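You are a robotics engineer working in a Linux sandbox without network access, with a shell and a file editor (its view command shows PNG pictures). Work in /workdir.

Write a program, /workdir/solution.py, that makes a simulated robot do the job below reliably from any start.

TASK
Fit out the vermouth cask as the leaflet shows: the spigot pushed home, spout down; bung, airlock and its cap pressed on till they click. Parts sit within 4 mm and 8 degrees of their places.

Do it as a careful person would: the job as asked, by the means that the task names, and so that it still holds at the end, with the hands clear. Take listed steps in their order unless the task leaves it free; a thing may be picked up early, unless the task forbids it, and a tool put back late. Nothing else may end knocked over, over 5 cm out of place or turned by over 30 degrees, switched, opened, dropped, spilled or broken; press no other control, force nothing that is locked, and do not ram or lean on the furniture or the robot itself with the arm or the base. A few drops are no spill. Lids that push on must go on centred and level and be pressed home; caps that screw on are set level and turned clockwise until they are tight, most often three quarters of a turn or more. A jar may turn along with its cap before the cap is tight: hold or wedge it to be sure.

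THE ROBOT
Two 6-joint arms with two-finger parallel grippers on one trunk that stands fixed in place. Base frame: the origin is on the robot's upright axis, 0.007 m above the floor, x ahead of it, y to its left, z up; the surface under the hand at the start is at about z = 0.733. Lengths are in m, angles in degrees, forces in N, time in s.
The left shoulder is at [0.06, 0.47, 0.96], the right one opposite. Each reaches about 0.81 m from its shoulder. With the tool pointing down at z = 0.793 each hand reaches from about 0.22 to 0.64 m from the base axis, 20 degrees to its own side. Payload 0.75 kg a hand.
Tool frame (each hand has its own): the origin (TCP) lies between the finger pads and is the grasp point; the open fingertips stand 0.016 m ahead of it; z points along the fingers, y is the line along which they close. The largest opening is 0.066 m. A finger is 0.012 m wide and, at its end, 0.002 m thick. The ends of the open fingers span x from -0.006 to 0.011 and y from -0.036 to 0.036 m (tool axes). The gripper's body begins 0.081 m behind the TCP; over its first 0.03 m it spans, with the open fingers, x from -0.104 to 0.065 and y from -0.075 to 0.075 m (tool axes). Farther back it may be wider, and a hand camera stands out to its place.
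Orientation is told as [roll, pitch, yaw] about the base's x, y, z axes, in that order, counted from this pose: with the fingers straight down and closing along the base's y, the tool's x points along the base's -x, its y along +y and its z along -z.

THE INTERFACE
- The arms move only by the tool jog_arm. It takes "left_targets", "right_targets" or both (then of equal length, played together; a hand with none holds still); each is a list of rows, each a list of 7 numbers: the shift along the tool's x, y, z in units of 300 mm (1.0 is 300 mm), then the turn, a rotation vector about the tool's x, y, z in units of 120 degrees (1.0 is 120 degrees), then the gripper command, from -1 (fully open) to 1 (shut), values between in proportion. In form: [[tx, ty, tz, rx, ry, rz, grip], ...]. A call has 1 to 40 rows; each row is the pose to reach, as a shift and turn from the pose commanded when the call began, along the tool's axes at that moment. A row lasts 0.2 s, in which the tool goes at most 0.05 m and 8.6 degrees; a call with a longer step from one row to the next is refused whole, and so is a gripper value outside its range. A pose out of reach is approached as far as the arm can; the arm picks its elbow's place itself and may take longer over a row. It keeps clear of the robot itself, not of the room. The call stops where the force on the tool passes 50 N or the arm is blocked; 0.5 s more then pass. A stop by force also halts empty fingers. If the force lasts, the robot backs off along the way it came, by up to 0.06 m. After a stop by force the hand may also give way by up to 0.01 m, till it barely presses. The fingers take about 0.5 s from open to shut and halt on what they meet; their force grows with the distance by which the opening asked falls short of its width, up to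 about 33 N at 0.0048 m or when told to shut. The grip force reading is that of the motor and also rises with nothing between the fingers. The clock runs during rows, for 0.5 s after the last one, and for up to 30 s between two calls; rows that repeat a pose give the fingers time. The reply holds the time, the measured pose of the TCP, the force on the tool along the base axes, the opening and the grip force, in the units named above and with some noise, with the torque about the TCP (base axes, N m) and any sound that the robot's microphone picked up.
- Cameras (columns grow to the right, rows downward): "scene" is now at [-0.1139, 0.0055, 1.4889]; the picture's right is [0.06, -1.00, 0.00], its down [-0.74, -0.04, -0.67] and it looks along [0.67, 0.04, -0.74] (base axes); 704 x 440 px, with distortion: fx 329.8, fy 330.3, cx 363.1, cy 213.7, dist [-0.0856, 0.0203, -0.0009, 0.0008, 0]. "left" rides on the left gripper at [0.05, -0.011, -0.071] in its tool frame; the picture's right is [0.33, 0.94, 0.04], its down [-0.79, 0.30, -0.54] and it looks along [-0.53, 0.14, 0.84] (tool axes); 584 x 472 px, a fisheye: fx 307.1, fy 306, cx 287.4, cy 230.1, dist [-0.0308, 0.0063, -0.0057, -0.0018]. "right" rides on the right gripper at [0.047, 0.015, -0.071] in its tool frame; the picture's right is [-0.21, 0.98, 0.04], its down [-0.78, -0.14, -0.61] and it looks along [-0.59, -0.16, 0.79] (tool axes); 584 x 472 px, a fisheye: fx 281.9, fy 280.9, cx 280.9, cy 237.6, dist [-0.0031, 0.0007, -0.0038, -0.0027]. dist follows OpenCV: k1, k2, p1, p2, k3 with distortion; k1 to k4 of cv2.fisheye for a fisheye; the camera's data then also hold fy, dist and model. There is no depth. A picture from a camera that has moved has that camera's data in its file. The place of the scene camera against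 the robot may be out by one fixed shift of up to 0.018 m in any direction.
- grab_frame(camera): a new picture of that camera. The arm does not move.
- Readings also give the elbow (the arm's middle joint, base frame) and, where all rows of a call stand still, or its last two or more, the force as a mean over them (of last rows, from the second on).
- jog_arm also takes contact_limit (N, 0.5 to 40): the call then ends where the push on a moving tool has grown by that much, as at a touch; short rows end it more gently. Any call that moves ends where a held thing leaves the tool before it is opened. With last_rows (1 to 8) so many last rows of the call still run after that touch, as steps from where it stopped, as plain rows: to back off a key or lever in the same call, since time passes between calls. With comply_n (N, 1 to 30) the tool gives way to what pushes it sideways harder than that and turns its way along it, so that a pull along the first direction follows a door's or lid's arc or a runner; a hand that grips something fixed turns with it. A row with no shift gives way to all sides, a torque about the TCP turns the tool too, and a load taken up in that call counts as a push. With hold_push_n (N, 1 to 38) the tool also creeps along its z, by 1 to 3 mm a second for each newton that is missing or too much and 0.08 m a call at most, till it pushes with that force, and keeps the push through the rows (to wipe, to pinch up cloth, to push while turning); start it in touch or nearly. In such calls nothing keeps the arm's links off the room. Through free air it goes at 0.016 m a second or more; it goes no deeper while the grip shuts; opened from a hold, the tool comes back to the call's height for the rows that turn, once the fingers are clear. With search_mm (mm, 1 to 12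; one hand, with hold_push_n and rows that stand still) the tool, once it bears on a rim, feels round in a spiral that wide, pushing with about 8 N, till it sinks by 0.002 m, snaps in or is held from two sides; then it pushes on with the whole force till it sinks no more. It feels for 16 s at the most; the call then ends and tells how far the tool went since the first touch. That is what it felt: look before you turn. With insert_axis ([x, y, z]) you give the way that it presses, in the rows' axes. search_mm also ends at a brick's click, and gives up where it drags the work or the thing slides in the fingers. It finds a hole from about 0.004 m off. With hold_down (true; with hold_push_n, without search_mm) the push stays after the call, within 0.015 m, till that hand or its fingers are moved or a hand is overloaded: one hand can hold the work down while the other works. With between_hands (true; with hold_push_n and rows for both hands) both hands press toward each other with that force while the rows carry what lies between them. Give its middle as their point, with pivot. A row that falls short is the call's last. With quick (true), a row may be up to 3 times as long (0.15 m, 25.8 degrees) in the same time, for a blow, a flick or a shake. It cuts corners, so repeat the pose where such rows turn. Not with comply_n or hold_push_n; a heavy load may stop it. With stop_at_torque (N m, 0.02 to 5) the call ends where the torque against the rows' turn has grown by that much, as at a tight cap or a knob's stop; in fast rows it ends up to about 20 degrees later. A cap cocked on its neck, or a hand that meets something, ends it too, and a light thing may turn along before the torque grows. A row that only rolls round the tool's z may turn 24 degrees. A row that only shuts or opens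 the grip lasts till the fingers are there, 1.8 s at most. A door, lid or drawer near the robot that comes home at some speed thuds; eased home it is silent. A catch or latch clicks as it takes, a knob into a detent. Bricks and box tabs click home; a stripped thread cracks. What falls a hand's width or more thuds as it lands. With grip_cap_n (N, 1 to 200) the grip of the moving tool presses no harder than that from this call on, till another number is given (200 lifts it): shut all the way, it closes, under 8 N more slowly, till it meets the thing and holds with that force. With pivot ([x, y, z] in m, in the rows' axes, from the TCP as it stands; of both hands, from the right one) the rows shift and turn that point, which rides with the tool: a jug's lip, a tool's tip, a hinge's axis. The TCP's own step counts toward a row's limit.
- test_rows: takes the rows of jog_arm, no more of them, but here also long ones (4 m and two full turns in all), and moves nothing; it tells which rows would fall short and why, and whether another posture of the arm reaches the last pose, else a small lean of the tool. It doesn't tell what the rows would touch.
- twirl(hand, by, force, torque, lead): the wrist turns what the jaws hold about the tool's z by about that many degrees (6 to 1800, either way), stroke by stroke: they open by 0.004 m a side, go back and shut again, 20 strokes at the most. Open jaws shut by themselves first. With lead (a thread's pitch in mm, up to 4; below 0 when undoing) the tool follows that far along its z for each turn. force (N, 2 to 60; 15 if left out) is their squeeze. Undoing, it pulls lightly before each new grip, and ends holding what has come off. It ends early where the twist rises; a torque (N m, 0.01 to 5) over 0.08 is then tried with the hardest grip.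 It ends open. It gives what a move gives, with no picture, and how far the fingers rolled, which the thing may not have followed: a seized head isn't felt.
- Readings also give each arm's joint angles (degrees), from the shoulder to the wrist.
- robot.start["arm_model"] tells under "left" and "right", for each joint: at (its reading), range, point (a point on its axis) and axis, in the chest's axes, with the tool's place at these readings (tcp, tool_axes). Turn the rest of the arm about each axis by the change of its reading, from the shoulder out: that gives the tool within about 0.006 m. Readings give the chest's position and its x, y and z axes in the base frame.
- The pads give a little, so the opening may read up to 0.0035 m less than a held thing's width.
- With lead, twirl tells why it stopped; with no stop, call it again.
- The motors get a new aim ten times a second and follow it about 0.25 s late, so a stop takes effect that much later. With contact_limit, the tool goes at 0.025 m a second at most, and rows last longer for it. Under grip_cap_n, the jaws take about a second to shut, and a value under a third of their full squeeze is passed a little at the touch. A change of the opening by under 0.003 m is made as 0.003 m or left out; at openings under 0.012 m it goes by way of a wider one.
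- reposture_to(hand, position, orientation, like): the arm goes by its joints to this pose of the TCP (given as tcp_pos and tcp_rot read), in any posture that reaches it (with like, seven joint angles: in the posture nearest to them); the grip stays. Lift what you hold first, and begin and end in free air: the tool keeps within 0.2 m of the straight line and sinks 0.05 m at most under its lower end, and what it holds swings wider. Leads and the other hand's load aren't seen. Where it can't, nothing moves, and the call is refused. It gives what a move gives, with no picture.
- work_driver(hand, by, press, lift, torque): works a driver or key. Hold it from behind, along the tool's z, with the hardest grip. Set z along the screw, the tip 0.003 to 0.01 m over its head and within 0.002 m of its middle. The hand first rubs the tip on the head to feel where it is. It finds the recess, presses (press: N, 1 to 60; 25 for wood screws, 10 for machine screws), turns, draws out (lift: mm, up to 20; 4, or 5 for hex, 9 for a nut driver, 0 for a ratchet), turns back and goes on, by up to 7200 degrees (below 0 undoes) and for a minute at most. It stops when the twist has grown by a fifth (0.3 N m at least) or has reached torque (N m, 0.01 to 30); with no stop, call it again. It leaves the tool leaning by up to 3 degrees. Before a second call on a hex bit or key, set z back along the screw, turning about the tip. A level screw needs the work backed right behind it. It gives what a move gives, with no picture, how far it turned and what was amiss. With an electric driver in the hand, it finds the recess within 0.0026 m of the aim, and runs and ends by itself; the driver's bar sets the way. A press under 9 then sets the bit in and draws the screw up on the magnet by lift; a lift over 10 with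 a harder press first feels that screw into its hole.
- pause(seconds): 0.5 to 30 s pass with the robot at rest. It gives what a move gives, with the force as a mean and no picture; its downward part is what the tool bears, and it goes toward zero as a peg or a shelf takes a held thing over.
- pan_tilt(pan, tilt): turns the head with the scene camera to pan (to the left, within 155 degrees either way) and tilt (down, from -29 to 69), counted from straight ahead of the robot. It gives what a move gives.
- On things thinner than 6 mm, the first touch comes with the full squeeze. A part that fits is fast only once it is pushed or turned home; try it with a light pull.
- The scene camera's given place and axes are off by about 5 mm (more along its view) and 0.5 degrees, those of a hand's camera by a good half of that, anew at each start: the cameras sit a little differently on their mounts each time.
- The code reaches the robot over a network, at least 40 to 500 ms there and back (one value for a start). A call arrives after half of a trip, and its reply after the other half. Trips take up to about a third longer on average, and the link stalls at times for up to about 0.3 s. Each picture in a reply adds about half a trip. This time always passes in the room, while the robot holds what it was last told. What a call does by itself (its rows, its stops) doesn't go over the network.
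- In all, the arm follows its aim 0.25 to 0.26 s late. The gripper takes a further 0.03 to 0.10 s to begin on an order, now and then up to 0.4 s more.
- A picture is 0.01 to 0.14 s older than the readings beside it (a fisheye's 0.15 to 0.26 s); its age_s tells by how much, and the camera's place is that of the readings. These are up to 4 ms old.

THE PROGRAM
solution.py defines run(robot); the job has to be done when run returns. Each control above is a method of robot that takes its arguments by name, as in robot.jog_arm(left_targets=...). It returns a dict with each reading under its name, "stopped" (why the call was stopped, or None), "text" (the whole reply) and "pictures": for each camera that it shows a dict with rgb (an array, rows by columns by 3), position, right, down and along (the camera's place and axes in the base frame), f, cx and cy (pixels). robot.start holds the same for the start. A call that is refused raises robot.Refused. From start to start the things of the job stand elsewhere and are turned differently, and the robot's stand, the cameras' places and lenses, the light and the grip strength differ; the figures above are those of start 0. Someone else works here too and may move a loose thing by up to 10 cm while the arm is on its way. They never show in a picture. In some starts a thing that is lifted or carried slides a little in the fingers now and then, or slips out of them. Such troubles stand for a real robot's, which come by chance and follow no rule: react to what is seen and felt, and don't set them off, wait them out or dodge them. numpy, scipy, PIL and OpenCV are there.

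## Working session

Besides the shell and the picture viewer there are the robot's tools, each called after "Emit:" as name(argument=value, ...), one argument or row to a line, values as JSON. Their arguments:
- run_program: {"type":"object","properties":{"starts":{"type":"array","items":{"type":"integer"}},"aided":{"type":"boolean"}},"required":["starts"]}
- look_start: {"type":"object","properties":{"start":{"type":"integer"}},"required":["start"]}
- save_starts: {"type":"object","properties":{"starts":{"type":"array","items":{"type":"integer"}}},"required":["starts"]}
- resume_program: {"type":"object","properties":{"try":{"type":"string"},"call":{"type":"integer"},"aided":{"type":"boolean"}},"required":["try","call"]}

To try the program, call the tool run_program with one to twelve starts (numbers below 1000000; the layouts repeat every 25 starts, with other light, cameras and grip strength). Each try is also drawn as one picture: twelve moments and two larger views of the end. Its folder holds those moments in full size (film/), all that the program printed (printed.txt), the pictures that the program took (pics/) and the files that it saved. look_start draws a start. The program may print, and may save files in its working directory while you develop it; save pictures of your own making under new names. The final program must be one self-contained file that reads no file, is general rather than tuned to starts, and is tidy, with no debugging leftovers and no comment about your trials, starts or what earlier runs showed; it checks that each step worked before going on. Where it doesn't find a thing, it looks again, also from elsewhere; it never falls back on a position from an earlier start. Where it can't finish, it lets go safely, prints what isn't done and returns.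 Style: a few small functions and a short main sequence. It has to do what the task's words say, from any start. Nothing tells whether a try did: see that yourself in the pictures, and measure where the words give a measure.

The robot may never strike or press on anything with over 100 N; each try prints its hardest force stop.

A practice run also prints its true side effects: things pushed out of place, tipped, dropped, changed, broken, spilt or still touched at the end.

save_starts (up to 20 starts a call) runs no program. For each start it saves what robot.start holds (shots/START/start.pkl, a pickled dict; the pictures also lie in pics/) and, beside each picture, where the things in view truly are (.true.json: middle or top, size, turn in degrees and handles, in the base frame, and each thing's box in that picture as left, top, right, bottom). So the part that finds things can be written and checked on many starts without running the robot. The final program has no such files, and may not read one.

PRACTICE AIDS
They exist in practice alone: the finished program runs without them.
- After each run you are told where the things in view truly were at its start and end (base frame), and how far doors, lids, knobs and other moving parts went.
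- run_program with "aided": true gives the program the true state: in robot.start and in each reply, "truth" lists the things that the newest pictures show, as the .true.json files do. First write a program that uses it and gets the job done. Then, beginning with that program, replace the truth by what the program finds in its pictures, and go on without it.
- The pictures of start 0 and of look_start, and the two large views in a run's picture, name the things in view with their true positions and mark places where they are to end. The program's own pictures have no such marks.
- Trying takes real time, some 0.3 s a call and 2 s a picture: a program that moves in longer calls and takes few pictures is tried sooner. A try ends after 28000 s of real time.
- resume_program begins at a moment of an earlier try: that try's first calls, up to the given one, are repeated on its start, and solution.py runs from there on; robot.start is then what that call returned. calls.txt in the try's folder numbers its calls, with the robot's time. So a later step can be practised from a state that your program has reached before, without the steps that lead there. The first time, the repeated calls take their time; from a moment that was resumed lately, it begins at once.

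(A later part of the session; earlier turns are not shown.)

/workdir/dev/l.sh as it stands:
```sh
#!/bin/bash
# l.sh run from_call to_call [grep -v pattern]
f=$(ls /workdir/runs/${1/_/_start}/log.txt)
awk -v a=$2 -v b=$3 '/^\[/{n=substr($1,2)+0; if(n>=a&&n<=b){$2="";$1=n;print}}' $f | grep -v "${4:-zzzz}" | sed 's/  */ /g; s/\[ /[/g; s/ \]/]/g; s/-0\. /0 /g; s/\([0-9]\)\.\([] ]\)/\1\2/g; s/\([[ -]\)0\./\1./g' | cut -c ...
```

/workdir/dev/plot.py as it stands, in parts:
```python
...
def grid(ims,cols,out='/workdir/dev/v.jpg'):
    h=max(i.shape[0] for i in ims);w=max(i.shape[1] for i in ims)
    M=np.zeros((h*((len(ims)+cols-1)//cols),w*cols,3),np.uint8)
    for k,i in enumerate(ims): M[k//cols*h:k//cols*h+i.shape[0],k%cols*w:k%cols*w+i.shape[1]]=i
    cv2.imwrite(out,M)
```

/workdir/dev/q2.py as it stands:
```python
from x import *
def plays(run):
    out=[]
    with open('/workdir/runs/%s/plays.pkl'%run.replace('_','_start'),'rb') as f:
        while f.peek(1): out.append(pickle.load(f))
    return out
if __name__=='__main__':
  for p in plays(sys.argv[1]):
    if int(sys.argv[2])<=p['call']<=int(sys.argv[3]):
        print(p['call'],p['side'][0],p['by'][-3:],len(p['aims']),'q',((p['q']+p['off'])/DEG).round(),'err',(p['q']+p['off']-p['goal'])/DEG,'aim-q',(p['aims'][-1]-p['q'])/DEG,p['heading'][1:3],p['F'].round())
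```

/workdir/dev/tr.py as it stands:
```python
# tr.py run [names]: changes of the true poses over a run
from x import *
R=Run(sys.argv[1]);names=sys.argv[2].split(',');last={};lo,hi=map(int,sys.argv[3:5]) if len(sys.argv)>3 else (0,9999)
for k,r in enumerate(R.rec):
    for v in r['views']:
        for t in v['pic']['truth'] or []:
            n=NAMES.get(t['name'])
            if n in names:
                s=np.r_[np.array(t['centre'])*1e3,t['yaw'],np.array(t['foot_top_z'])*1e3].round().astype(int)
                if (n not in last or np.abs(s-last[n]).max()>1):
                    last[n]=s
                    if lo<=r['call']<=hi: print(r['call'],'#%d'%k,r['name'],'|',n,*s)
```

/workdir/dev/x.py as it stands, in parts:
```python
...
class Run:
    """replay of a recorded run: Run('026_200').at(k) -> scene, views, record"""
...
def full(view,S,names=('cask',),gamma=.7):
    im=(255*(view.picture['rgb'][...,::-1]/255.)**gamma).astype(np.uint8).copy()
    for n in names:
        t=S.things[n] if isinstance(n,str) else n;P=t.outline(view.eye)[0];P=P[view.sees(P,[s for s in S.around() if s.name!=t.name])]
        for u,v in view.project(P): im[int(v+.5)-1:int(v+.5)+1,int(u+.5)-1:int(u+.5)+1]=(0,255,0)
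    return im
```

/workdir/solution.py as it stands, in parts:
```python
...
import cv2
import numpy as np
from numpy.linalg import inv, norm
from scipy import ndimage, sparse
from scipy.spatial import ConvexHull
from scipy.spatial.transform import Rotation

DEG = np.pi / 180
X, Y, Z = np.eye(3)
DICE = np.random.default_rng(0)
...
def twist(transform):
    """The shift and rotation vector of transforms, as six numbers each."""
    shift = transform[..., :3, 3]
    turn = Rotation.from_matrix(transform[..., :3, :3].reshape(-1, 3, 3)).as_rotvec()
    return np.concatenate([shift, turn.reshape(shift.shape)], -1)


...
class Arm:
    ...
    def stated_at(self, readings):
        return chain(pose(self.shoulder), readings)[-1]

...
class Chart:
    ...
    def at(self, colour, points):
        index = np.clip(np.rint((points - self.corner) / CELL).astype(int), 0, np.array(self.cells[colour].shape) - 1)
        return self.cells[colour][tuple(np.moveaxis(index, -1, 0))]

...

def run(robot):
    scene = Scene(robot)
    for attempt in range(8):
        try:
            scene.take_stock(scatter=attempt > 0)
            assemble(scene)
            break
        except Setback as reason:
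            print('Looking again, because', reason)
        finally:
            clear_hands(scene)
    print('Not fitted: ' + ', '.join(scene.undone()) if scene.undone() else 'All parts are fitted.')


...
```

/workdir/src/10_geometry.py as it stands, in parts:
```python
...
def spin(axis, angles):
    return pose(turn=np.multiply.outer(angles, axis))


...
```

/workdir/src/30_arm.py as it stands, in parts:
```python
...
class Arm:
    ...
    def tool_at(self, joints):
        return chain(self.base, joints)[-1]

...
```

```bash
cd /workdir/dev && ./l.sh 029_223 147 190 "cask" | cut -c1-120; n=$(grep "INSERT.* cap" ../runs/029_start211/log.txt | head -1 | sed 's/^\[\([0-9]*\).*/\1/'); ./l.sh 029_211 $n $((n+50)) cask | cut -c1-120
```

```text
147 INSERT#33 bung right cost 2.8 tilt 50 h 21 w 32.5 at [506 51 922] q [46 39 62 20 32 154]
152 watch#34 bung hand [.55, .58] [-.4 .7 -.1 -.1 0 -.1] misfit [-2 .2 24.5 .2 .1 0]
154 watch#35 bung hand [.55, .56] [0 .1 -.1 0 -.1 -0] misfit [-.6 -.2 17.4 0 -.1 .1]
155 settle 1 [.8 .1 -.6 .1 .2 -0] F [4.6 3.4 6.5]
157 watch#36 bung hand [.56, .57] [0 .3 .1 0 -.1 -.1] misfit [.5 -.6 8.1 -.5 -.3 .1]
159 watch#37 bung hand [.57, .58] [-.1 .1 0 0 -.1 -.1] misfit [-.2 1.3 12.1 .5 .4 0]
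160 settle 1 [-.5 -1 .9 0 0 -.2] F [20.3 19.9 -1.1]
162 watch#38 bung hand [.58, .58] [.2 0 0 0 0 -0] misfit [1 -.7 9 -.7 -.4 0]
164 watch#39 bung hand [.56, .57] [-.1 -.1 -.1 0 -.1 -.1] misfit [-1.2 -1.1 13.4 .3 .2 .2]
168 settle 4 [-2.5 .1 1.2 0 -.2 .2] F [3.3 2.9 -7.8]
170 watch#40 bung hand [.55, .58] [.1 .3 .1 0 -.3 -.1] misfit [.2 -1.8 9.9 -.3 -.2 -.1]
172 watch#41 bung hand [.51, .53] [-.1 -.3 -.3 0 -.2 -0] misfit [2.5 -.1 12 .5 .4 -0]
176 settle 4 [-3 .8 1.5 0 -.4 .2] F [2.8 3.6 -7.4]
178 watch#42 bung hand [.5, .57] [.3 -.2 .2 0 -.3 0] misfit [1.1 -2.7 10.4 -.5 -.5 -.4]
180 watch#43 bung hand [.49, .58] [.1 .3 -.5 -.3 -4.6 .3] misfit [-1.4 2.7 12.4 4.4 2.3 .3]
184 settle 4 [-3.3 .5 .9 0 -.3 -.1] F [.4 1.5 -8.3]
186 watch#44 bung hand [.57, .58] [0 0 .1 0 .1 -0] misfit [-.3 .8 3.9 -.4 .1 -.5]
188 push 6 F [-1.1 .2 9.8] [.1 .4 2.5 -.2 -.4 .1] w 30.8
189 push 12 F [5.2 5.6 15.3] [-.4 .7 2.3 0 -.4 .2] w 30.8
190 TEXT jog_arm ['heard: snap']
190 push 18 F [11.4 11.7 19.5] [-1.7 1.3 1.7 .4 -.5 0] w 30.7
672 INSERT#131 cap right cost 4.5 tilt 60 h 22 w 31.0 at [433 141 986] q [57 41 52 14 29 -16]
675 watch#132 cap hand [.69, .75] [.2 .3 .7 .1 .1 -0] misfit [-.7 .2 19.7 .2 -.1 -.1]
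677 watch#133 cap hand [.72, .74] [0 -.1 .3 0 .2 0] misfit [-1 0 14.1 .2 0 -.1]
678 settle 1 [.6 -.7 .8 .1 .2 .1] F [17 25.1 1.9]
680 watch#134 cap hand [.73, .76] [.1 -.2 .1 0 0 .1] misfit [-.4 -.1 7.6 -.5 .4 -.2]
682 watch#135 cap hand [.76, .76] [-.3 .3 .1 0 .2 0] misfit [-.1 .2 14.6 -.1 0 -.2]
683 settle 1 [.1 .1 -.3 .2 0 .2] F [3.1 3.9 6.1]
685 watch#136 cap hand [.69, .73] [-.3 .2 -.2 0 .6 -0] misfit [.2 -.3 6.8 .1 0 -.1]
687 watch#137 cap hand [.68, .71] [0 -.2 .1 .1 .7 -.1] misfit [-1.3 .1 12.9 1 -.1 .2]
691 settle 4 [1.9 -.7 .6 .3 .3 0] F [.9 2.4 -7.9]
693 watch#138 cap hand [.69, .71] [.1 .2 -.1 -.1 .3 .1] misfit [-2.6 -1.1 7.7 -.6 0 -.4]
695 watch#139 cap hand [.71, .71] [.1 0 .5 -.2 .9 -.3] misfit [-.9 -.8 12.2 .9 -.4 .4]
699 settle 4 [1.5 -.5 1.1 .1 .2 -.1] F [10.8 16.9 -1.8]
701 watch#140 cap hand [.7, .7] [-.1 -.1 -.1 0 .2 .1] misfit [-1 -2 8 -.5 .3 -.1]
703 watch#141 cap hand [.68, .7] [-.1 .1 .1 -.1 0 .2] misfit [.9 .7 10 0 -.3 .1]
704 settle 1 [.4 -.7 .7 -.2 0 .1] F [14.8 20.7 -.7]
706 watch#142 cap hand [.65, .75] [-.2 -.2 0 -.1 2.2 .5] misfit [1.3 .4 3.6 1.2 -1.3 -.2]
708 push 6 F [13.2 15.5 1.4] [1.6 .4 2.1 0 -.2 .2] w 30.2
709 push 12 F [18.1 20.9 7] [1.6 1.9 2 .2 -.4 .2] w 30.2
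710 TEXT jog_arm ['heard: snap']
710 push 18 F [17.7 19.5 13] [3 4.5 1.5 .7 -.9 .3] w 30.2
711 push 0 F [-5.4 -6.5 -4.1] [3 2.9 1.2 .4 -.5 .1] w 30.2
715 watch#143 cap seat [.69, .63] [-2.5 -2.6 -.7 -.2 .4 -.2] misfit [.5 .3 .5 .2 -.1 -0]
715 VISIT#144 handle left cost 1.0 tilt 1 h 30 w 33.0 at [293 91 811] q [-59 26 95 0 58 100]
721 watch#145 spigot seat [.66, .46] [-1.2 .8 1.4 .2 -1.8 -1.1] misfit [-1.7 .8 1.4 .4 -1.9 .5]
721 watch#146 handle seat [.64, .66] [1.6 -.8 -3.6 -.6 2.3 -.6] misfit [.3 0 .2 .2 .6 .5]
```

```bash
cd /workdir/dev && python3 - <<'E'
from q2 import *
P={p['call']:p for p in plays('029_221')}
S,_,_=Run('029_221').at(92);a=S.arms[1]
def rows(k,g):
    aims=np.r_[P[k]['aims'],P[k]['aims'][-1:],P[k]['aims'][-1:]]
    r=twist(inv(a.stated_at(P[k]['aim0']))@a.stated_at(aims))/np.repeat([300,120*DEG],3);return np.c_[r,np.full(len(r),1-2*g/66)].tolist()
A=[(k,rows(k,g)) for k,g in ((397,0),(398,0),(399,0),(400,0),(401,0),(402,12.2),(403,25),(404,25))]
open('/workdir/solution.py','w').write('''
def run(robot):
    for k,rows in %r:
        r=robot.jog_arm(right_targets=rows)
        print(k,r['right_joint angles'],r['right_ft_force'],r['right_wrist_torque'],r['right_gripper_width'],[l for l in r['text'].split('\\n') if not l.startswith(('left','right','chest','head','t:'))])
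        if k in(401,403,404): robot.grab_frame(camera='right')
        if k==401: robot.grab_frame(camera='scene')
    print(r['text'])
'''%A)
E
```

```text
(no output)
```

Emit:
resume_program(
  try="029_start221",
  call=396,
  aided=true,
)

```text
start 221: the program ran to its end; ended at 960 s after 12 calls; force stops 0; side effects: none; picture: runs/034_start221/film.png
truly, at the start (base frame, m): vermouth cask middle [0.347, 0.179, 0.841], turned -88.0 degrees; wooden spigot middle [0.374, 0.51, 0.755], turned 4.0 degrees; spigot handle middle [0.573, -0.202, 0.762], turned -164.0 degrees; copper drip cup middle [0.458, 0.318, 0.755], turned 137.0 degrees; airlock float middle [0.376, -0.187, 0.768], turned 104.0 degrees; bored bung middle [0.33, 0.044, 0.755], turned -56.0 degrees; airlock body middle [0.255, -0.14, 0.761], turned -38.0 degrees; airlock cap middle [0.594, 0.071, 0.755], turned -128.0 degrees; fittings block middle [0.481, -0.045, 0.782], turned -110.0 degrees; tap rest middle [0.365, 0.353, 0.763], turned -79.0 degrees
truly, at the end (base frame, m): vermouth cask middle [0.347, 0.178, 0.841], turned -88.0 degrees; wooden spigot middle [0.277, 0.178, 0.813], turned -87.0 degrees; spigot handle middle [0.241, 0.169, 0.835], turned -87.0 degrees; copper drip cup middle [0.242, 0.176, 0.767], turned -62.0 degrees; airlock float middle [0.394, 0.18, 0.992], turned 75.0 degrees; bored bung middle [0.394, 0.18, 0.942], turned -163.0 degrees; airlock body middle [0.394, 0.18, 0.972], turned -122.0 degrees; airlock cap middle [0.433, 0.455, 0.755], turned 175.0 degrees; fittings block middle [0.481, -0.045, 0.782], turned -110.0 degrees; tap rest middle [0.365, 0.353, 0.763], turned -79.0 degrees; leaflet middle [0.628, 0.376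, 0.885], turned -81.0 degrees
397 [63.0, 39.7, 0.0, 55.3, -1.6, 20.3, 0.5] [12.3, 23.2, 12.0] [-0.33, 0.17, -0.02] 0.0077 []
398 [63.0, 39.7, 0.0, 55.3, -1.8, 20.3, 0.5] [9.9, 18.5, 15.6] [-0.3, 0.25, -0.03] 0.0077 []
399 [63.1, 39.7, 0.0, 55.3, -2.6, 20.2, 1.3] [10.9, 19.3, 15.8] [-0.31, 0.2, 0.0] 0.0077 []
400 [63.1, 39.7, 0.0, 55.3, -2.6, 20.2, 1.3] [10.7, 19.7, 14.8] [-0.31, 0.15, 0.01] 0.0077 []
401 [63.1, 39.7, 0.0, 55.3, -2.6, 20.2, 1.3] [3.7, 6.5, 9.5] [0.04, -0.1, 0.0] 0.0077 []
402 [63.1, 39.7, 0.0, 55.4, -2.5, 20.1, 1.3] [-6.4, -11.3, -4.2] [0.33, -0.29, 0.02] 0.0118 []
403 [63.1, 39.7, 0.0, 55.5, -2.5, 19.8, 1.3] [6.8, 15.2, 5.7] [-0.46, 0.09, 0.0] 0.0246 []
404 [63.4, 29.0, 0.0, 74.3, -8.7, 8.8, 7.0] [9.1, 23.4, -0.2] [-0.44, 0.11, -0.06] 0.0246 []
t: 960.0
left_tcp_pos: [0.2661, 0.4224, 1.0715]
left_tcp_rot: [2.6, -2.6, -1.9]
left_ft_force: [7.8, -2.2, 3.0]
left_mean force: [7.25, -3.26, 2.21]
left_wrist_torque: [-0.08, -0.33, -0.03]
left_gripper_width: 0.0491
left_grip_force: 0.1
left_joint angles: [16.0, -29.3, 0.0, 115.5, -3.2, 92.0, 14.0]
left_elbow: [-0.031, 0.496, 1.2511]
right_tcp_pos: [0.3663, 0.131, 1.0503]
right_tcp_rot: [-5.2, -68.0, 67.6]
right_ft_force: [9.1, 23.4, -0.2]
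right_mean force: [9.52, 23.24, -0.03]
right_wrist_torque: [-0.44, 0.11, -0.06]
right_gripper_width: 0.0246
right_grip_force: 0.1
right_joint angles: [63.4, 29.0, 0.0, 74.3, -8.7, 8.8, 7.0]
right_elbow: [0.148, -0.2939, 1.194]
right joints allow a turn about the tool's z of: [170.0, -190.0]
chest position: [-0.0001, 0.0, 0.9599]
chest axes: [[1.0, 0.0, 0.0], [0.0, 1.0, 0.0], [0.0, 0.0, 1.0]]
head pan, tilt: [20.9, 54.5]
```

```bash
cd /workdir/dev && ls ../runs/034_start221/pics/*.png; python3 -c "
import cv2,glob,numpy as np
from plot import grid
F=sorted(glob.glob('../runs/034_start221/pics/*.png'))[-4:]
ims=[]
for f in F:
    im=cv2.imread(f)
    ims.append(cv2.resize(im[::-1,::-1][180:472,150:450],(500,480)) if 'right' in f else cv2.resize(im[:440,180:640],(500,480)))
grid(ims,4)"
```

```text
../runs/034_start221/pics/447_right.png
../runs/034_start221/pics/454_right.png
../runs/034_start221/pics/455_scene.png
../runs/034_start221/pics/458_right.png
../runs/034_start221/pics/460_right.png
```

View /workdir/dev/v.jpg

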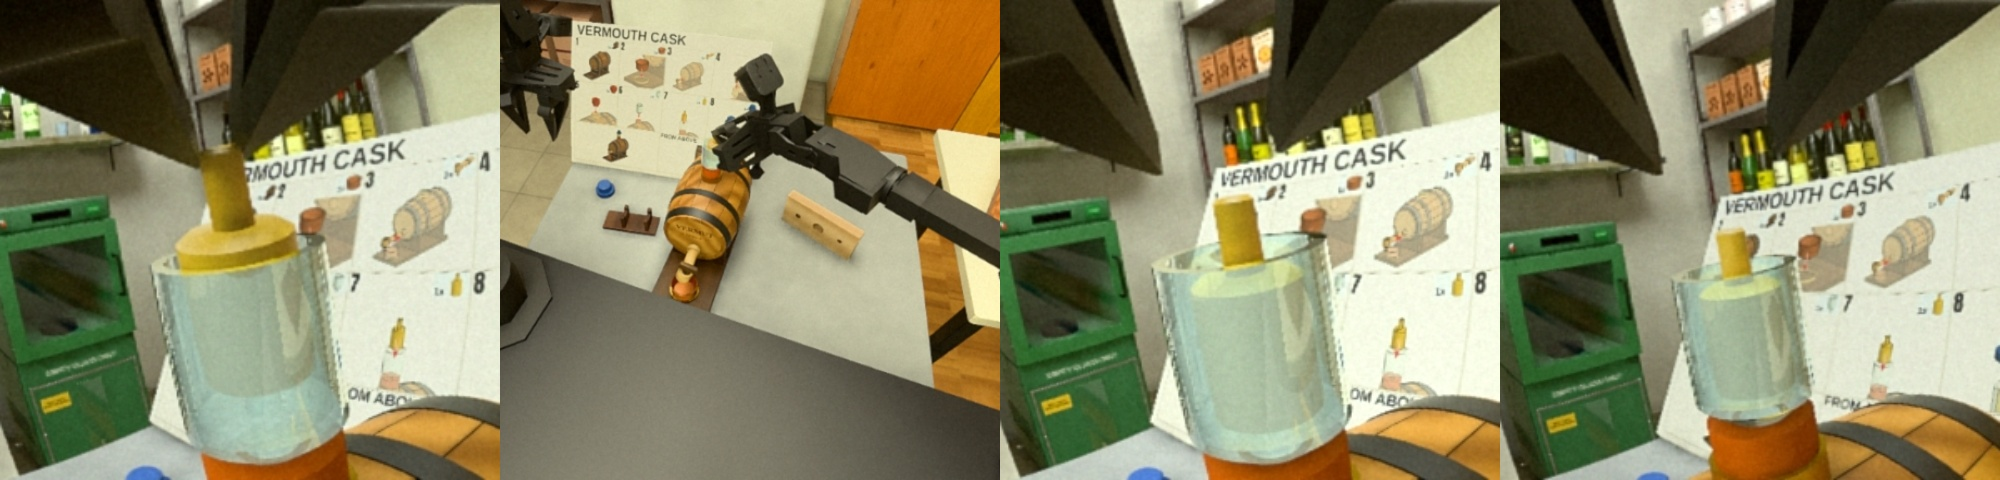

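```bash
cd /workdir/dev && python3 - <<'E'
from q2 import *
P={p['call']:p for p in plays('029_221')}
S,_,_=Run('029_221').at(92);a=S.arms[1]
A=[];cur=P[397]['aim0']
def go(tag,aims,g):
    global cur
    aims=np.r_[aims,aims[-1:],aims[-1:]]
    r=twist(inv(a.stated_at(cur))@a.stated_at(aims))/np.repeat([300,120*DEG],3);cur=aims[-1];A.append((tag,(cur/DEG).tolist(),np.c_[r,np.full(len(r),1-2*g/66)].tolist()))
D=P[397]['aims'];print(D/DEG)
for k in range(0,13,2): go('down%d'%k,D[k:k+2],0)
go('398',P[398]['aims'],0)
go('up',np.r_[D[::-3],[P[389]['aims'][-1]]],0)
go('391',P[392]['aims'],0)
open('/workdir/solution.py','w').write('''
import numpy as np
def run(robot):
    for k,aim,rows in %r:
        r=robot.jog_arm(right_targets=rows)
        T={t['name']:t['centre'] for t in robot.grab_frame(camera='right')['truth']}
        print(k,(aim-np.delete(r['right_joint angles'],2)).round(1),r['right_mean force'],r['right_tcp_pos'],T.get('airlock float'),T.get('airlock body'))
'''%A)
E
```

```text
[[63.  37.5 49.3 -1.6 26.7  0.7]
 [63.  37.5 49.9 -1.7 26.2  0.7]
 [63.  37.5 50.5 -1.8 25.6  0.8]
 [63.  37.4 51.1 -1.8 25.1  0.9]
 [63.  37.4 51.7 -1.9 24.6  1. ]
 [63.1 37.4 52.3 -2.  24.   1.1]
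 [63.1 37.4 52.8 -2.  23.5  1.2]
 [63.1 37.5 53.3 -2.1 23.   1.2]
 [63.1 37.7 53.8 -2.2 22.5  1.3]
 [63.1 37.9 54.3 -2.2 22.   1.3]
 [63.1 38.1 54.8 -2.3 21.5  1.4]
 [63.1 38.5 55.3 -2.3 21.   1.4]
 [63.1 38.9 55.8 -2.4 20.5  1.5]]
```

Emit:
resume_program(
  try="029_start221",
  call=396,
  aided=true,
)

```text
start 221: the program ran to its end; ended at 963 s after 20 calls; force stops 0; side effects: vc bell is still touched; picture: runs/035_start221/film.png
truly, at the start (base frame, m): vermouth cask middle [0.347, 0.179, 0.841], turned -88.0 degrees; wooden spigot middle [0.374, 0.51, 0.755], turned 4.0 degrees; spigot handle middle [0.573, -0.202, 0.762], turned -164.0 degrees; copper drip cup middle [0.458, 0.318, 0.755], turned 137.0 degrees; airlock float middle [0.376, -0.187, 0.768], turned 104.0 degrees; bored bung middle [0.33, 0.044, 0.755], turned -56.0 degrees; airlock body middle [0.255, -0.14, 0.761], turned -38.0 degrees; airlock cap middle [0.594, 0.071, 0.755], turned -128.0 degrees; fittings block middle [0.481, -0.045, 0.782], turned -110.0 degrees; tap rest middle [0.365, 0.353, 0.763], turned -79.0 degrees
truly, at the end (base frame, m): vermouth cask middle [0.347, 0.178, 0.841], turned -88.0 degrees; wooden spigot middle [0.277, 0.178, 0.813], turned -87.0 degrees; spigot handle middle [0.241, 0.169, 0.835], turned -87.0 degrees; copper drip cup middle [0.242, 0.176, 0.767], turned -62.0 degrees; airlock float middle [0.391, 0.178, 1.041], turned 73.0 degrees; bored bung middle [0.394, 0.18, 0.942], turned -163.0 degrees; airlock body middle [0.394, 0.18, 0.972], turned -122.0 degrees; airlock cap middle [0.433, 0.455, 0.755], turned 175.0 degrees; tap rest middle [0.365, 0.353, 0.763], turned -79.0 degrees; fittings block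 middle [0.481, -0.045, 0.782], turned -110.0 degrees; leaflet middle [0.628, 0.376, 0.885], turned -81.0 degrees
down0 [-0.1 -3.  -0.5 -0.1  0.1  0.1] [14.64, 31.25, 3.97] [0.3874, 0.1691, 1.0545] [0.392, 0.177, 1.016] [0.394, 0.18, 0.972]
down2 [-0.1 -2.9 -0.4 -0.2 -0.   0.3] [14.74, 30.25, 3.58] [0.387, 0.1686, 1.0508] [0.392, 0.177, 1.012] [0.394, 0.18, 0.972]
down4 [ 0.1 -2.7 -0.5 -0.4  0.2  0.5] [15.76, 30.55, 3.99] [0.3871, 0.168, 1.0462] [0.392, 0.176, 1.008] [0.394, 0.18, 0.972]
down6 [ 0.1 -2.5 -0.1 -0.5  0.   0.6] [13.72, 28.4, 3.88] [0.387, 0.1677, 1.0448] [0.392, 0.177, 1.006] [0.394, 0.18, 0.972]
down8 [ 0.1 -2.   0.  -0.7 -0.   0.8] [13.55, 27.9, 5.52] [0.387, 0.1678, 1.0418] [0.392, 0.177, 1.003] [0.394, 0.18, 0.972]
down10 [ 0.1 -1.1  0.1 -0.9  0.4  1. ] [11.95, 25.83, 9.26] [0.3869, 0.1677, 1.0417] [0.392, 0.177, 1.003] [0.394, 0.18, 0.972]
down12 [-0.  -0.7  0.4 -0.2  0.1  0.2] [4.69, 10.19, 6.62] [0.3869, 0.1678, 1.0416] [0.392, 0.177, 1.003] [0.394, 0.18, 0.972]
398 [ 0.   0.5  0.4  0.5  0.6 -0.3] [5.76, 8.98, 11.42] [0.3868, 0.168, 1.0416] [0.392, 0.177, 1.003] [0.394, 0.18, 0.972]
up [-0.1 -0.4 -1.2  0.5  0.2 -0.5] [-12.02, -25.96, -7.82] [0.3852, 0.1669, 1.0841] [0.391, 0.177, 1.046] [0.394, 0.18, 0.972]
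391 [-0.1 -2.  -0.1  0.6 -0.4 -0.5] [9.81, 19.27, 6.24] [0.3855, 0.1673, 1.079] [0.391, 0.178, 1.041] [0.394, 0.18, 0.972]
```

```bash
cd /workdir/dev && cat > q5.py <<'E'
from p import *
a=Run('029_221').at(1)[0].arms[0];a.errors*=0
P=plays('02[6-9]');import collections;E=collections.defaultdict(list)
for p in P:
    if p['goal'] is None or p['by'][-1]!='follow': continue
    q=p['q']+p['off'];d=(a.tool_at(q)-a.tool_at(p['goal']))[:3,3];d=spin(Z,-q[0])[:3,:3]@d;ang=norm(twist(inv(a.tool_at(q))@a.tool_at(p['goal']))[3:])/DEG
    key='/'.join([b for b in p['by'] if b not in('follow','line','travel')][-1:])
    E[key].append([*d,ang,q[2]/DEG])
    if norm(d)>7 or ang>2: print(p['run'],p['call'],key,p['load'],d,round(ang,1),(q/DEG).round())
for k,e in E.items():
    e=np.array(e)
    for lo,hi in((0,50),(50,70),(70,100),(100,180)):
        m=(e[:,4]>lo)&(e[:,4]<=hi)&(norm(e[:,:3],axis=1)<10)
        if m.sum()>3: print(k,lo,hi,m.sum(),'mean',e[m,:3].mean(0),'sd',e[m,:3].std(0))
E
python3 q5.py | sed 's/  */ /g'
```

```text
027_start200 174 push_home handle [ 4. -2.4 11.7] 1.6 [ -58. 52. 44. -1. 78. -145.]
027_start200 175 settle handle [ 3.8 -2.2 11.6] 1.5 [ -58. 52. 44. -1. 78. -145.]
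027_start200 176 settle handle [ 3.8 -2.3 11.6] 1.5 [ -58. 52. 44. -1. 78. -145.]
027_start200 177 settle handle [ 3.8 -2.3 11.6] 1.5 [ -58. 52. 44. -1. 78. -145.]
027_start200 178 settle handle [ 3.8 -2.3 11.6] 1.5 [ -58. 52. 44. -1. 78. -145.]
027_start200 179 settle handle [ 3.8 -2.3 11.6] 1.5 [ -58. 52. 44. -1. 78. -145.]
027_start200 180 settle handle [ 3.8 -2.3 11.6] 1.5 [ -58. 52. 44. -1. 78. -145.]
027_start212 100 insert spigot [-3.1 -6.9 -2.1] 1.1 [-53. 39. 127. 31. -64. -99.]
027_start212 192 push_home bung [ 1. -0. 7.7] 0.7 [ 51. 33. 69. 20. 41. 149.]
027_start212 382 set_down float [2. 3.2 7.9] 1.0 [ 17. 29. 121. 65. 53. 37.]
029_start211 510 push_home bung [ 0.6 -0.5 7.1] 0.7 [ 61. 47. 52. -17. 30. -157.]
029_start211 518 let_go None [ 1.6 1.4 18.2] 1.7 [ 62. 36. 64. -19. 30. -155.]
029_start211 523 hover None [-0.9 -1.5 2.7] 2.1 [ 13. -30. 115. 1. 93. 13.]
029_start211 527 take None [-1.9 1.1 -7.1] 1.0 [-27. 61. 44. -12. 58. 33.]
029_start211 528 settle None [-0.9 0.7 -8.3] 0.6 [-27. 67. 39. -12. 58. 32.]
029_start211 529 settle None [-1.2 0.1 -7.4] 0.6 [-27. 67. 38. -12. 58. 32.]
029_start211 530 settle None [-1.2 0.1 -7.4] 0.6 [-27. 67. 38. -12. 58. 32.]
029_start211 531 settle None [-1.2 0.1 -7.4] 0.6 [-27. 67. 38. -12. 58. 32.]
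029_start211 533 carry airlock [-1.7 0.3 -8.8] 1.0 [-27. 65. 37. -11. 62. 31.]
029_start221 196 insert handle [2.7 1.8 7.5] 0.8 [ 70. 46. 64. 25. 34. -38.]
029_start221 201 insert handle [2.5 1.6 8.1] 0.8 [ 72. 53. 47. 13. 49. -24.]
029_start221 206 insert handle [2.6 2. 7.8] 1.1 [ 72. 60. 32. 10. 62. -22.]
029_start221 211 settle handle [ 2.3 0.7 10. ] 0.8 [ 72. 67. 16. 9. 72. -20.]
029_start221 397 push_home float [ 1.9 -2. 9.2] 1.8 [63. 40. 56. -4. 20. 4.]
029_start221 398 settle float [ 1.9 -2. 9.1] 1.7 [63. 40. 56. -2. 20. 3.]
029_start221 399 settle float [ 1.9 -1.8 9.1] 1.7 [63. 40. 56. -3. 20. 3.]
029_start221 400 settle float [ 1.6 -1.5 8.9] 1.6 [63. 40. 56. -2. 20. 2.]
029_start221 401 settle float [ 1.5 -1.6 8.9] 1.5 [63. 40. 56. -2. 20. 2.]
029_start221 404 let_go None [-1.8 1.4 -3.8] 3.0 [63. 29. 74. -5. 10. 5.]
029_start221 408 hover None [ -1.4 -1. -28.4] 3.1 [ 12. -30. 122. 2. 86. 12.]
029_start221 522 hover None [ 2.2 -0. -12.9] 1.4 [-26. 41. 27. 2. 113. 64.]
029_start221 610 hover None [ 1.8 -0.2 -7.9] 0.7 [-27. 37. 33. 2. 108. 49.]
029_start223 177 insert bung [ 2. -1. 7.3] 1.1 [ 46. 40. 64. 23. 27. 151.]
hover 0 50 115 mean [ 0.3 -0.2 -1.2] sd [0.6 0.8 1.2]
hover 50 70 57 mean [ 0.2 -0.2 -0.6] sd [0.8 0.8 0.6]
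hover 70 100 225 mean [ 0.4 -0.1 0.1] sd [0.7 0.6 0.7]
hover 100 180 391 mean [0.3 0. 0.5] sd [0.6 0.6 0.8]
take 0 50 7 mean [-0.1 0. -1.6] sd [1. 1.1 2.4]
take 50 70 27 mean [-0. -0. -0.3] sd [1.1 0.6 1.1]
take 70 100 46 mean [-0.1 0. -0.3] sd [1. 0.5 0.8]
take 100 180 58 mean [0.1 0.2 0. ] sd [1. 0.6 0.8]
settle 0 50 61 mean [-0. 0.1 -0.9] sd [0.6 0.8 2.4]
settle 50 70 182 mean [ 0.3 -0.2 0. ] sd [0.8 0.8 1.9]
settle 70 100 224 mean [-0.1 0. -0.6] sd [0.9 0.7 1.3]
settle 100 180 230 mean [-0.2 0.1 -0.1] sd [1. 0.7 0.9]
carry 0 50 5 mean [-0.8 0. -4.2] sd [0.6 0.3 2.6]
carry 50 70 13 mean [-0.9 0. -1.8] sd [0.7 0.5 1.1]
carry 70 100 13 mean [-0.4 -0.2 -1.5] sd [0.7 0.6 0.9]
carry 100 180 28 mean [-0.5 -0. -0.5] sd [0.8 0.7 1. ]
insert 0 50 25 mean [0.6 0.3 0.8] sd [1.1 1. 3.4]
insert 50 70 57 mean [ 0.4 -0.2 0.5] sd [0.9 1. 3.2]
insert 70 100 78 mean [0.2 0. 0.8] sd [0.9 0.7 2.3]
insert 100 180 31 mean [-0.1 -0.4 0.1] sd [1.1 1.7 1.1]
push_home 0 50 5 mean [-0. 0.2 0.8] sd [0.4 1. 1.9]
push_home 50 70 16 mean [ 0.5 -0.3 2.1] sd [0.6 0.9 3. ]
push_home 70 100 19 mean [ 0.2 -0.1 0.9] sd [0.5 0.8 1.5]
push_home 100 180 18 mean [-0.3 0. 0.2] sd [0.9 0.7 1.3]
let_go 0 50 8 mean [-0.2 -0.4 -1.4] sd [0.8 1. 1.4]
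let_go 50 70 11 mean [ 0.1 -0.1 -1.8] sd [0.6 0.7 1.1]
let_go 70 100 36 mean [ 0.1 -0. -1. ] sd [0.7 0.8 0.9]
let_go 100 180 34 mean [-0.2 0.1 -0.1] sd [0.6 0.5 0.8]
set_down 70 100 9 mean [-0.3 -0.2 -0.6] sd [0.7 0.5 0.8]
set_down 100 180 22 mean [ 0.1 -0. 0.9] sd [1.1 1. 1.8]
visit 0 50 5 mean [ 0.6 -0.1 -2.2] sd [1.2 0.9 2.1]
visit 50 70 6 mean [-0.3 -0. -1.5] sd [0.7 0.8 0.7]
visit 70 100 16 mean [-0. -0. -0.5] sd [0.9 0.6 0.7]
visit 100 180 28 mean [ 0.2 -0.1 -0. ] sd [0.6 0.5 0.4]
```

```bash
cd /workdir/dev && cat > q6.py <<'E'
from q2 import *
S,_,_=Run('029_221').at(98);a=S.arms[0]
for p in plays('029_221'):
    if 459<=p['call']<=462:
        print(p['call'],len(p['aims']),(p['q']/DEG).round(),a.tool_at(p['q']+p['off'])[:3,3]);A=p['aims']+p['off']
        print(np.c_[a.tool_at(A)[::6,:3,3].round(),(A[::6]/DEG).round()])
E
python3 q6.py; sed -n 459,464p ../runs/029_start221/calls.txt; grep -c "thud" ../runs/02[6-9]*/log.txt; python3 tr.py 029_221 cap,spigot,handle,cask 310 700
```

```text
459 3 [  2.  21. 113.  -9.  48. -59.] [426.8 457.3 808.9]
[[434. 458. 800.   2.  23. 114. -13.  46. -59.]]
462 61 [-47.  11.  79.  11.  82. 133.] [ 384.2  176.4 1049. ]
[[ 435.  458.  826.    3.   19.  113.  -12.   50.  -60.]
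 [ 434.  463.  839.    3.   18.  113.  -12.   52.  -59.]
 [ 446.  447.  868.    0.   16.  109.  -10.   57.  -46.]
 [ 467.  406.  900.   -6.   17.  100.   -7.   64.  -20.]
 [ 481.  354.  933.  -14.   18.   91.   -4.   71.    9.]
 [ 483.  303.  972.  -21.   19.   82.   -2.   78.   37.]
 [ 474.  252. 1011.  -29.   20.   74.    1.   84.   64.]
 [ 445.  196. 1061.  -38.   19.   65.    4.   90.   98.]
 [ 409.  167. 1097.  -44.   16.   63.    7.   93.  123.]
 [ 391.  167. 1087.  -46.   12.   71.    7.   88.  132.]
 [ 383.  180. 1068.  -46.    9.   79.    7.   84.  132.]]
459 1103.7 s jog_arm
460 1109.1 s jog_arm
461 1114.1 s jog_arm
462 1119.2 s jog_arm
463 1120.2 s reposture_to
464 1124.5 s jog_arm
../runs/026_start200/log.txt:0
../runs/026_start201/log.txt:0
../runs/026_start203/log.txt:0
../runs/026_start208/log.txt:0
../runs/027_start200/log.txt:1
../runs/027_start203/log.txt:0
../runs/027_start208/log.txt:0
../runs/027_start212/log.txt:0
../runs/029_start211/log.txt:0
../runs/029_start213/log.txt:0
../runs/029_start221/log.txt:2
../runs/029_start223/log.txt:0
312 #68 spigot | handle 242 175 836 -87 815 857
405 #92 float | cask 347 177 841 -88 742 940
508 #99 None | cap 742 494 15 156 2 28
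```

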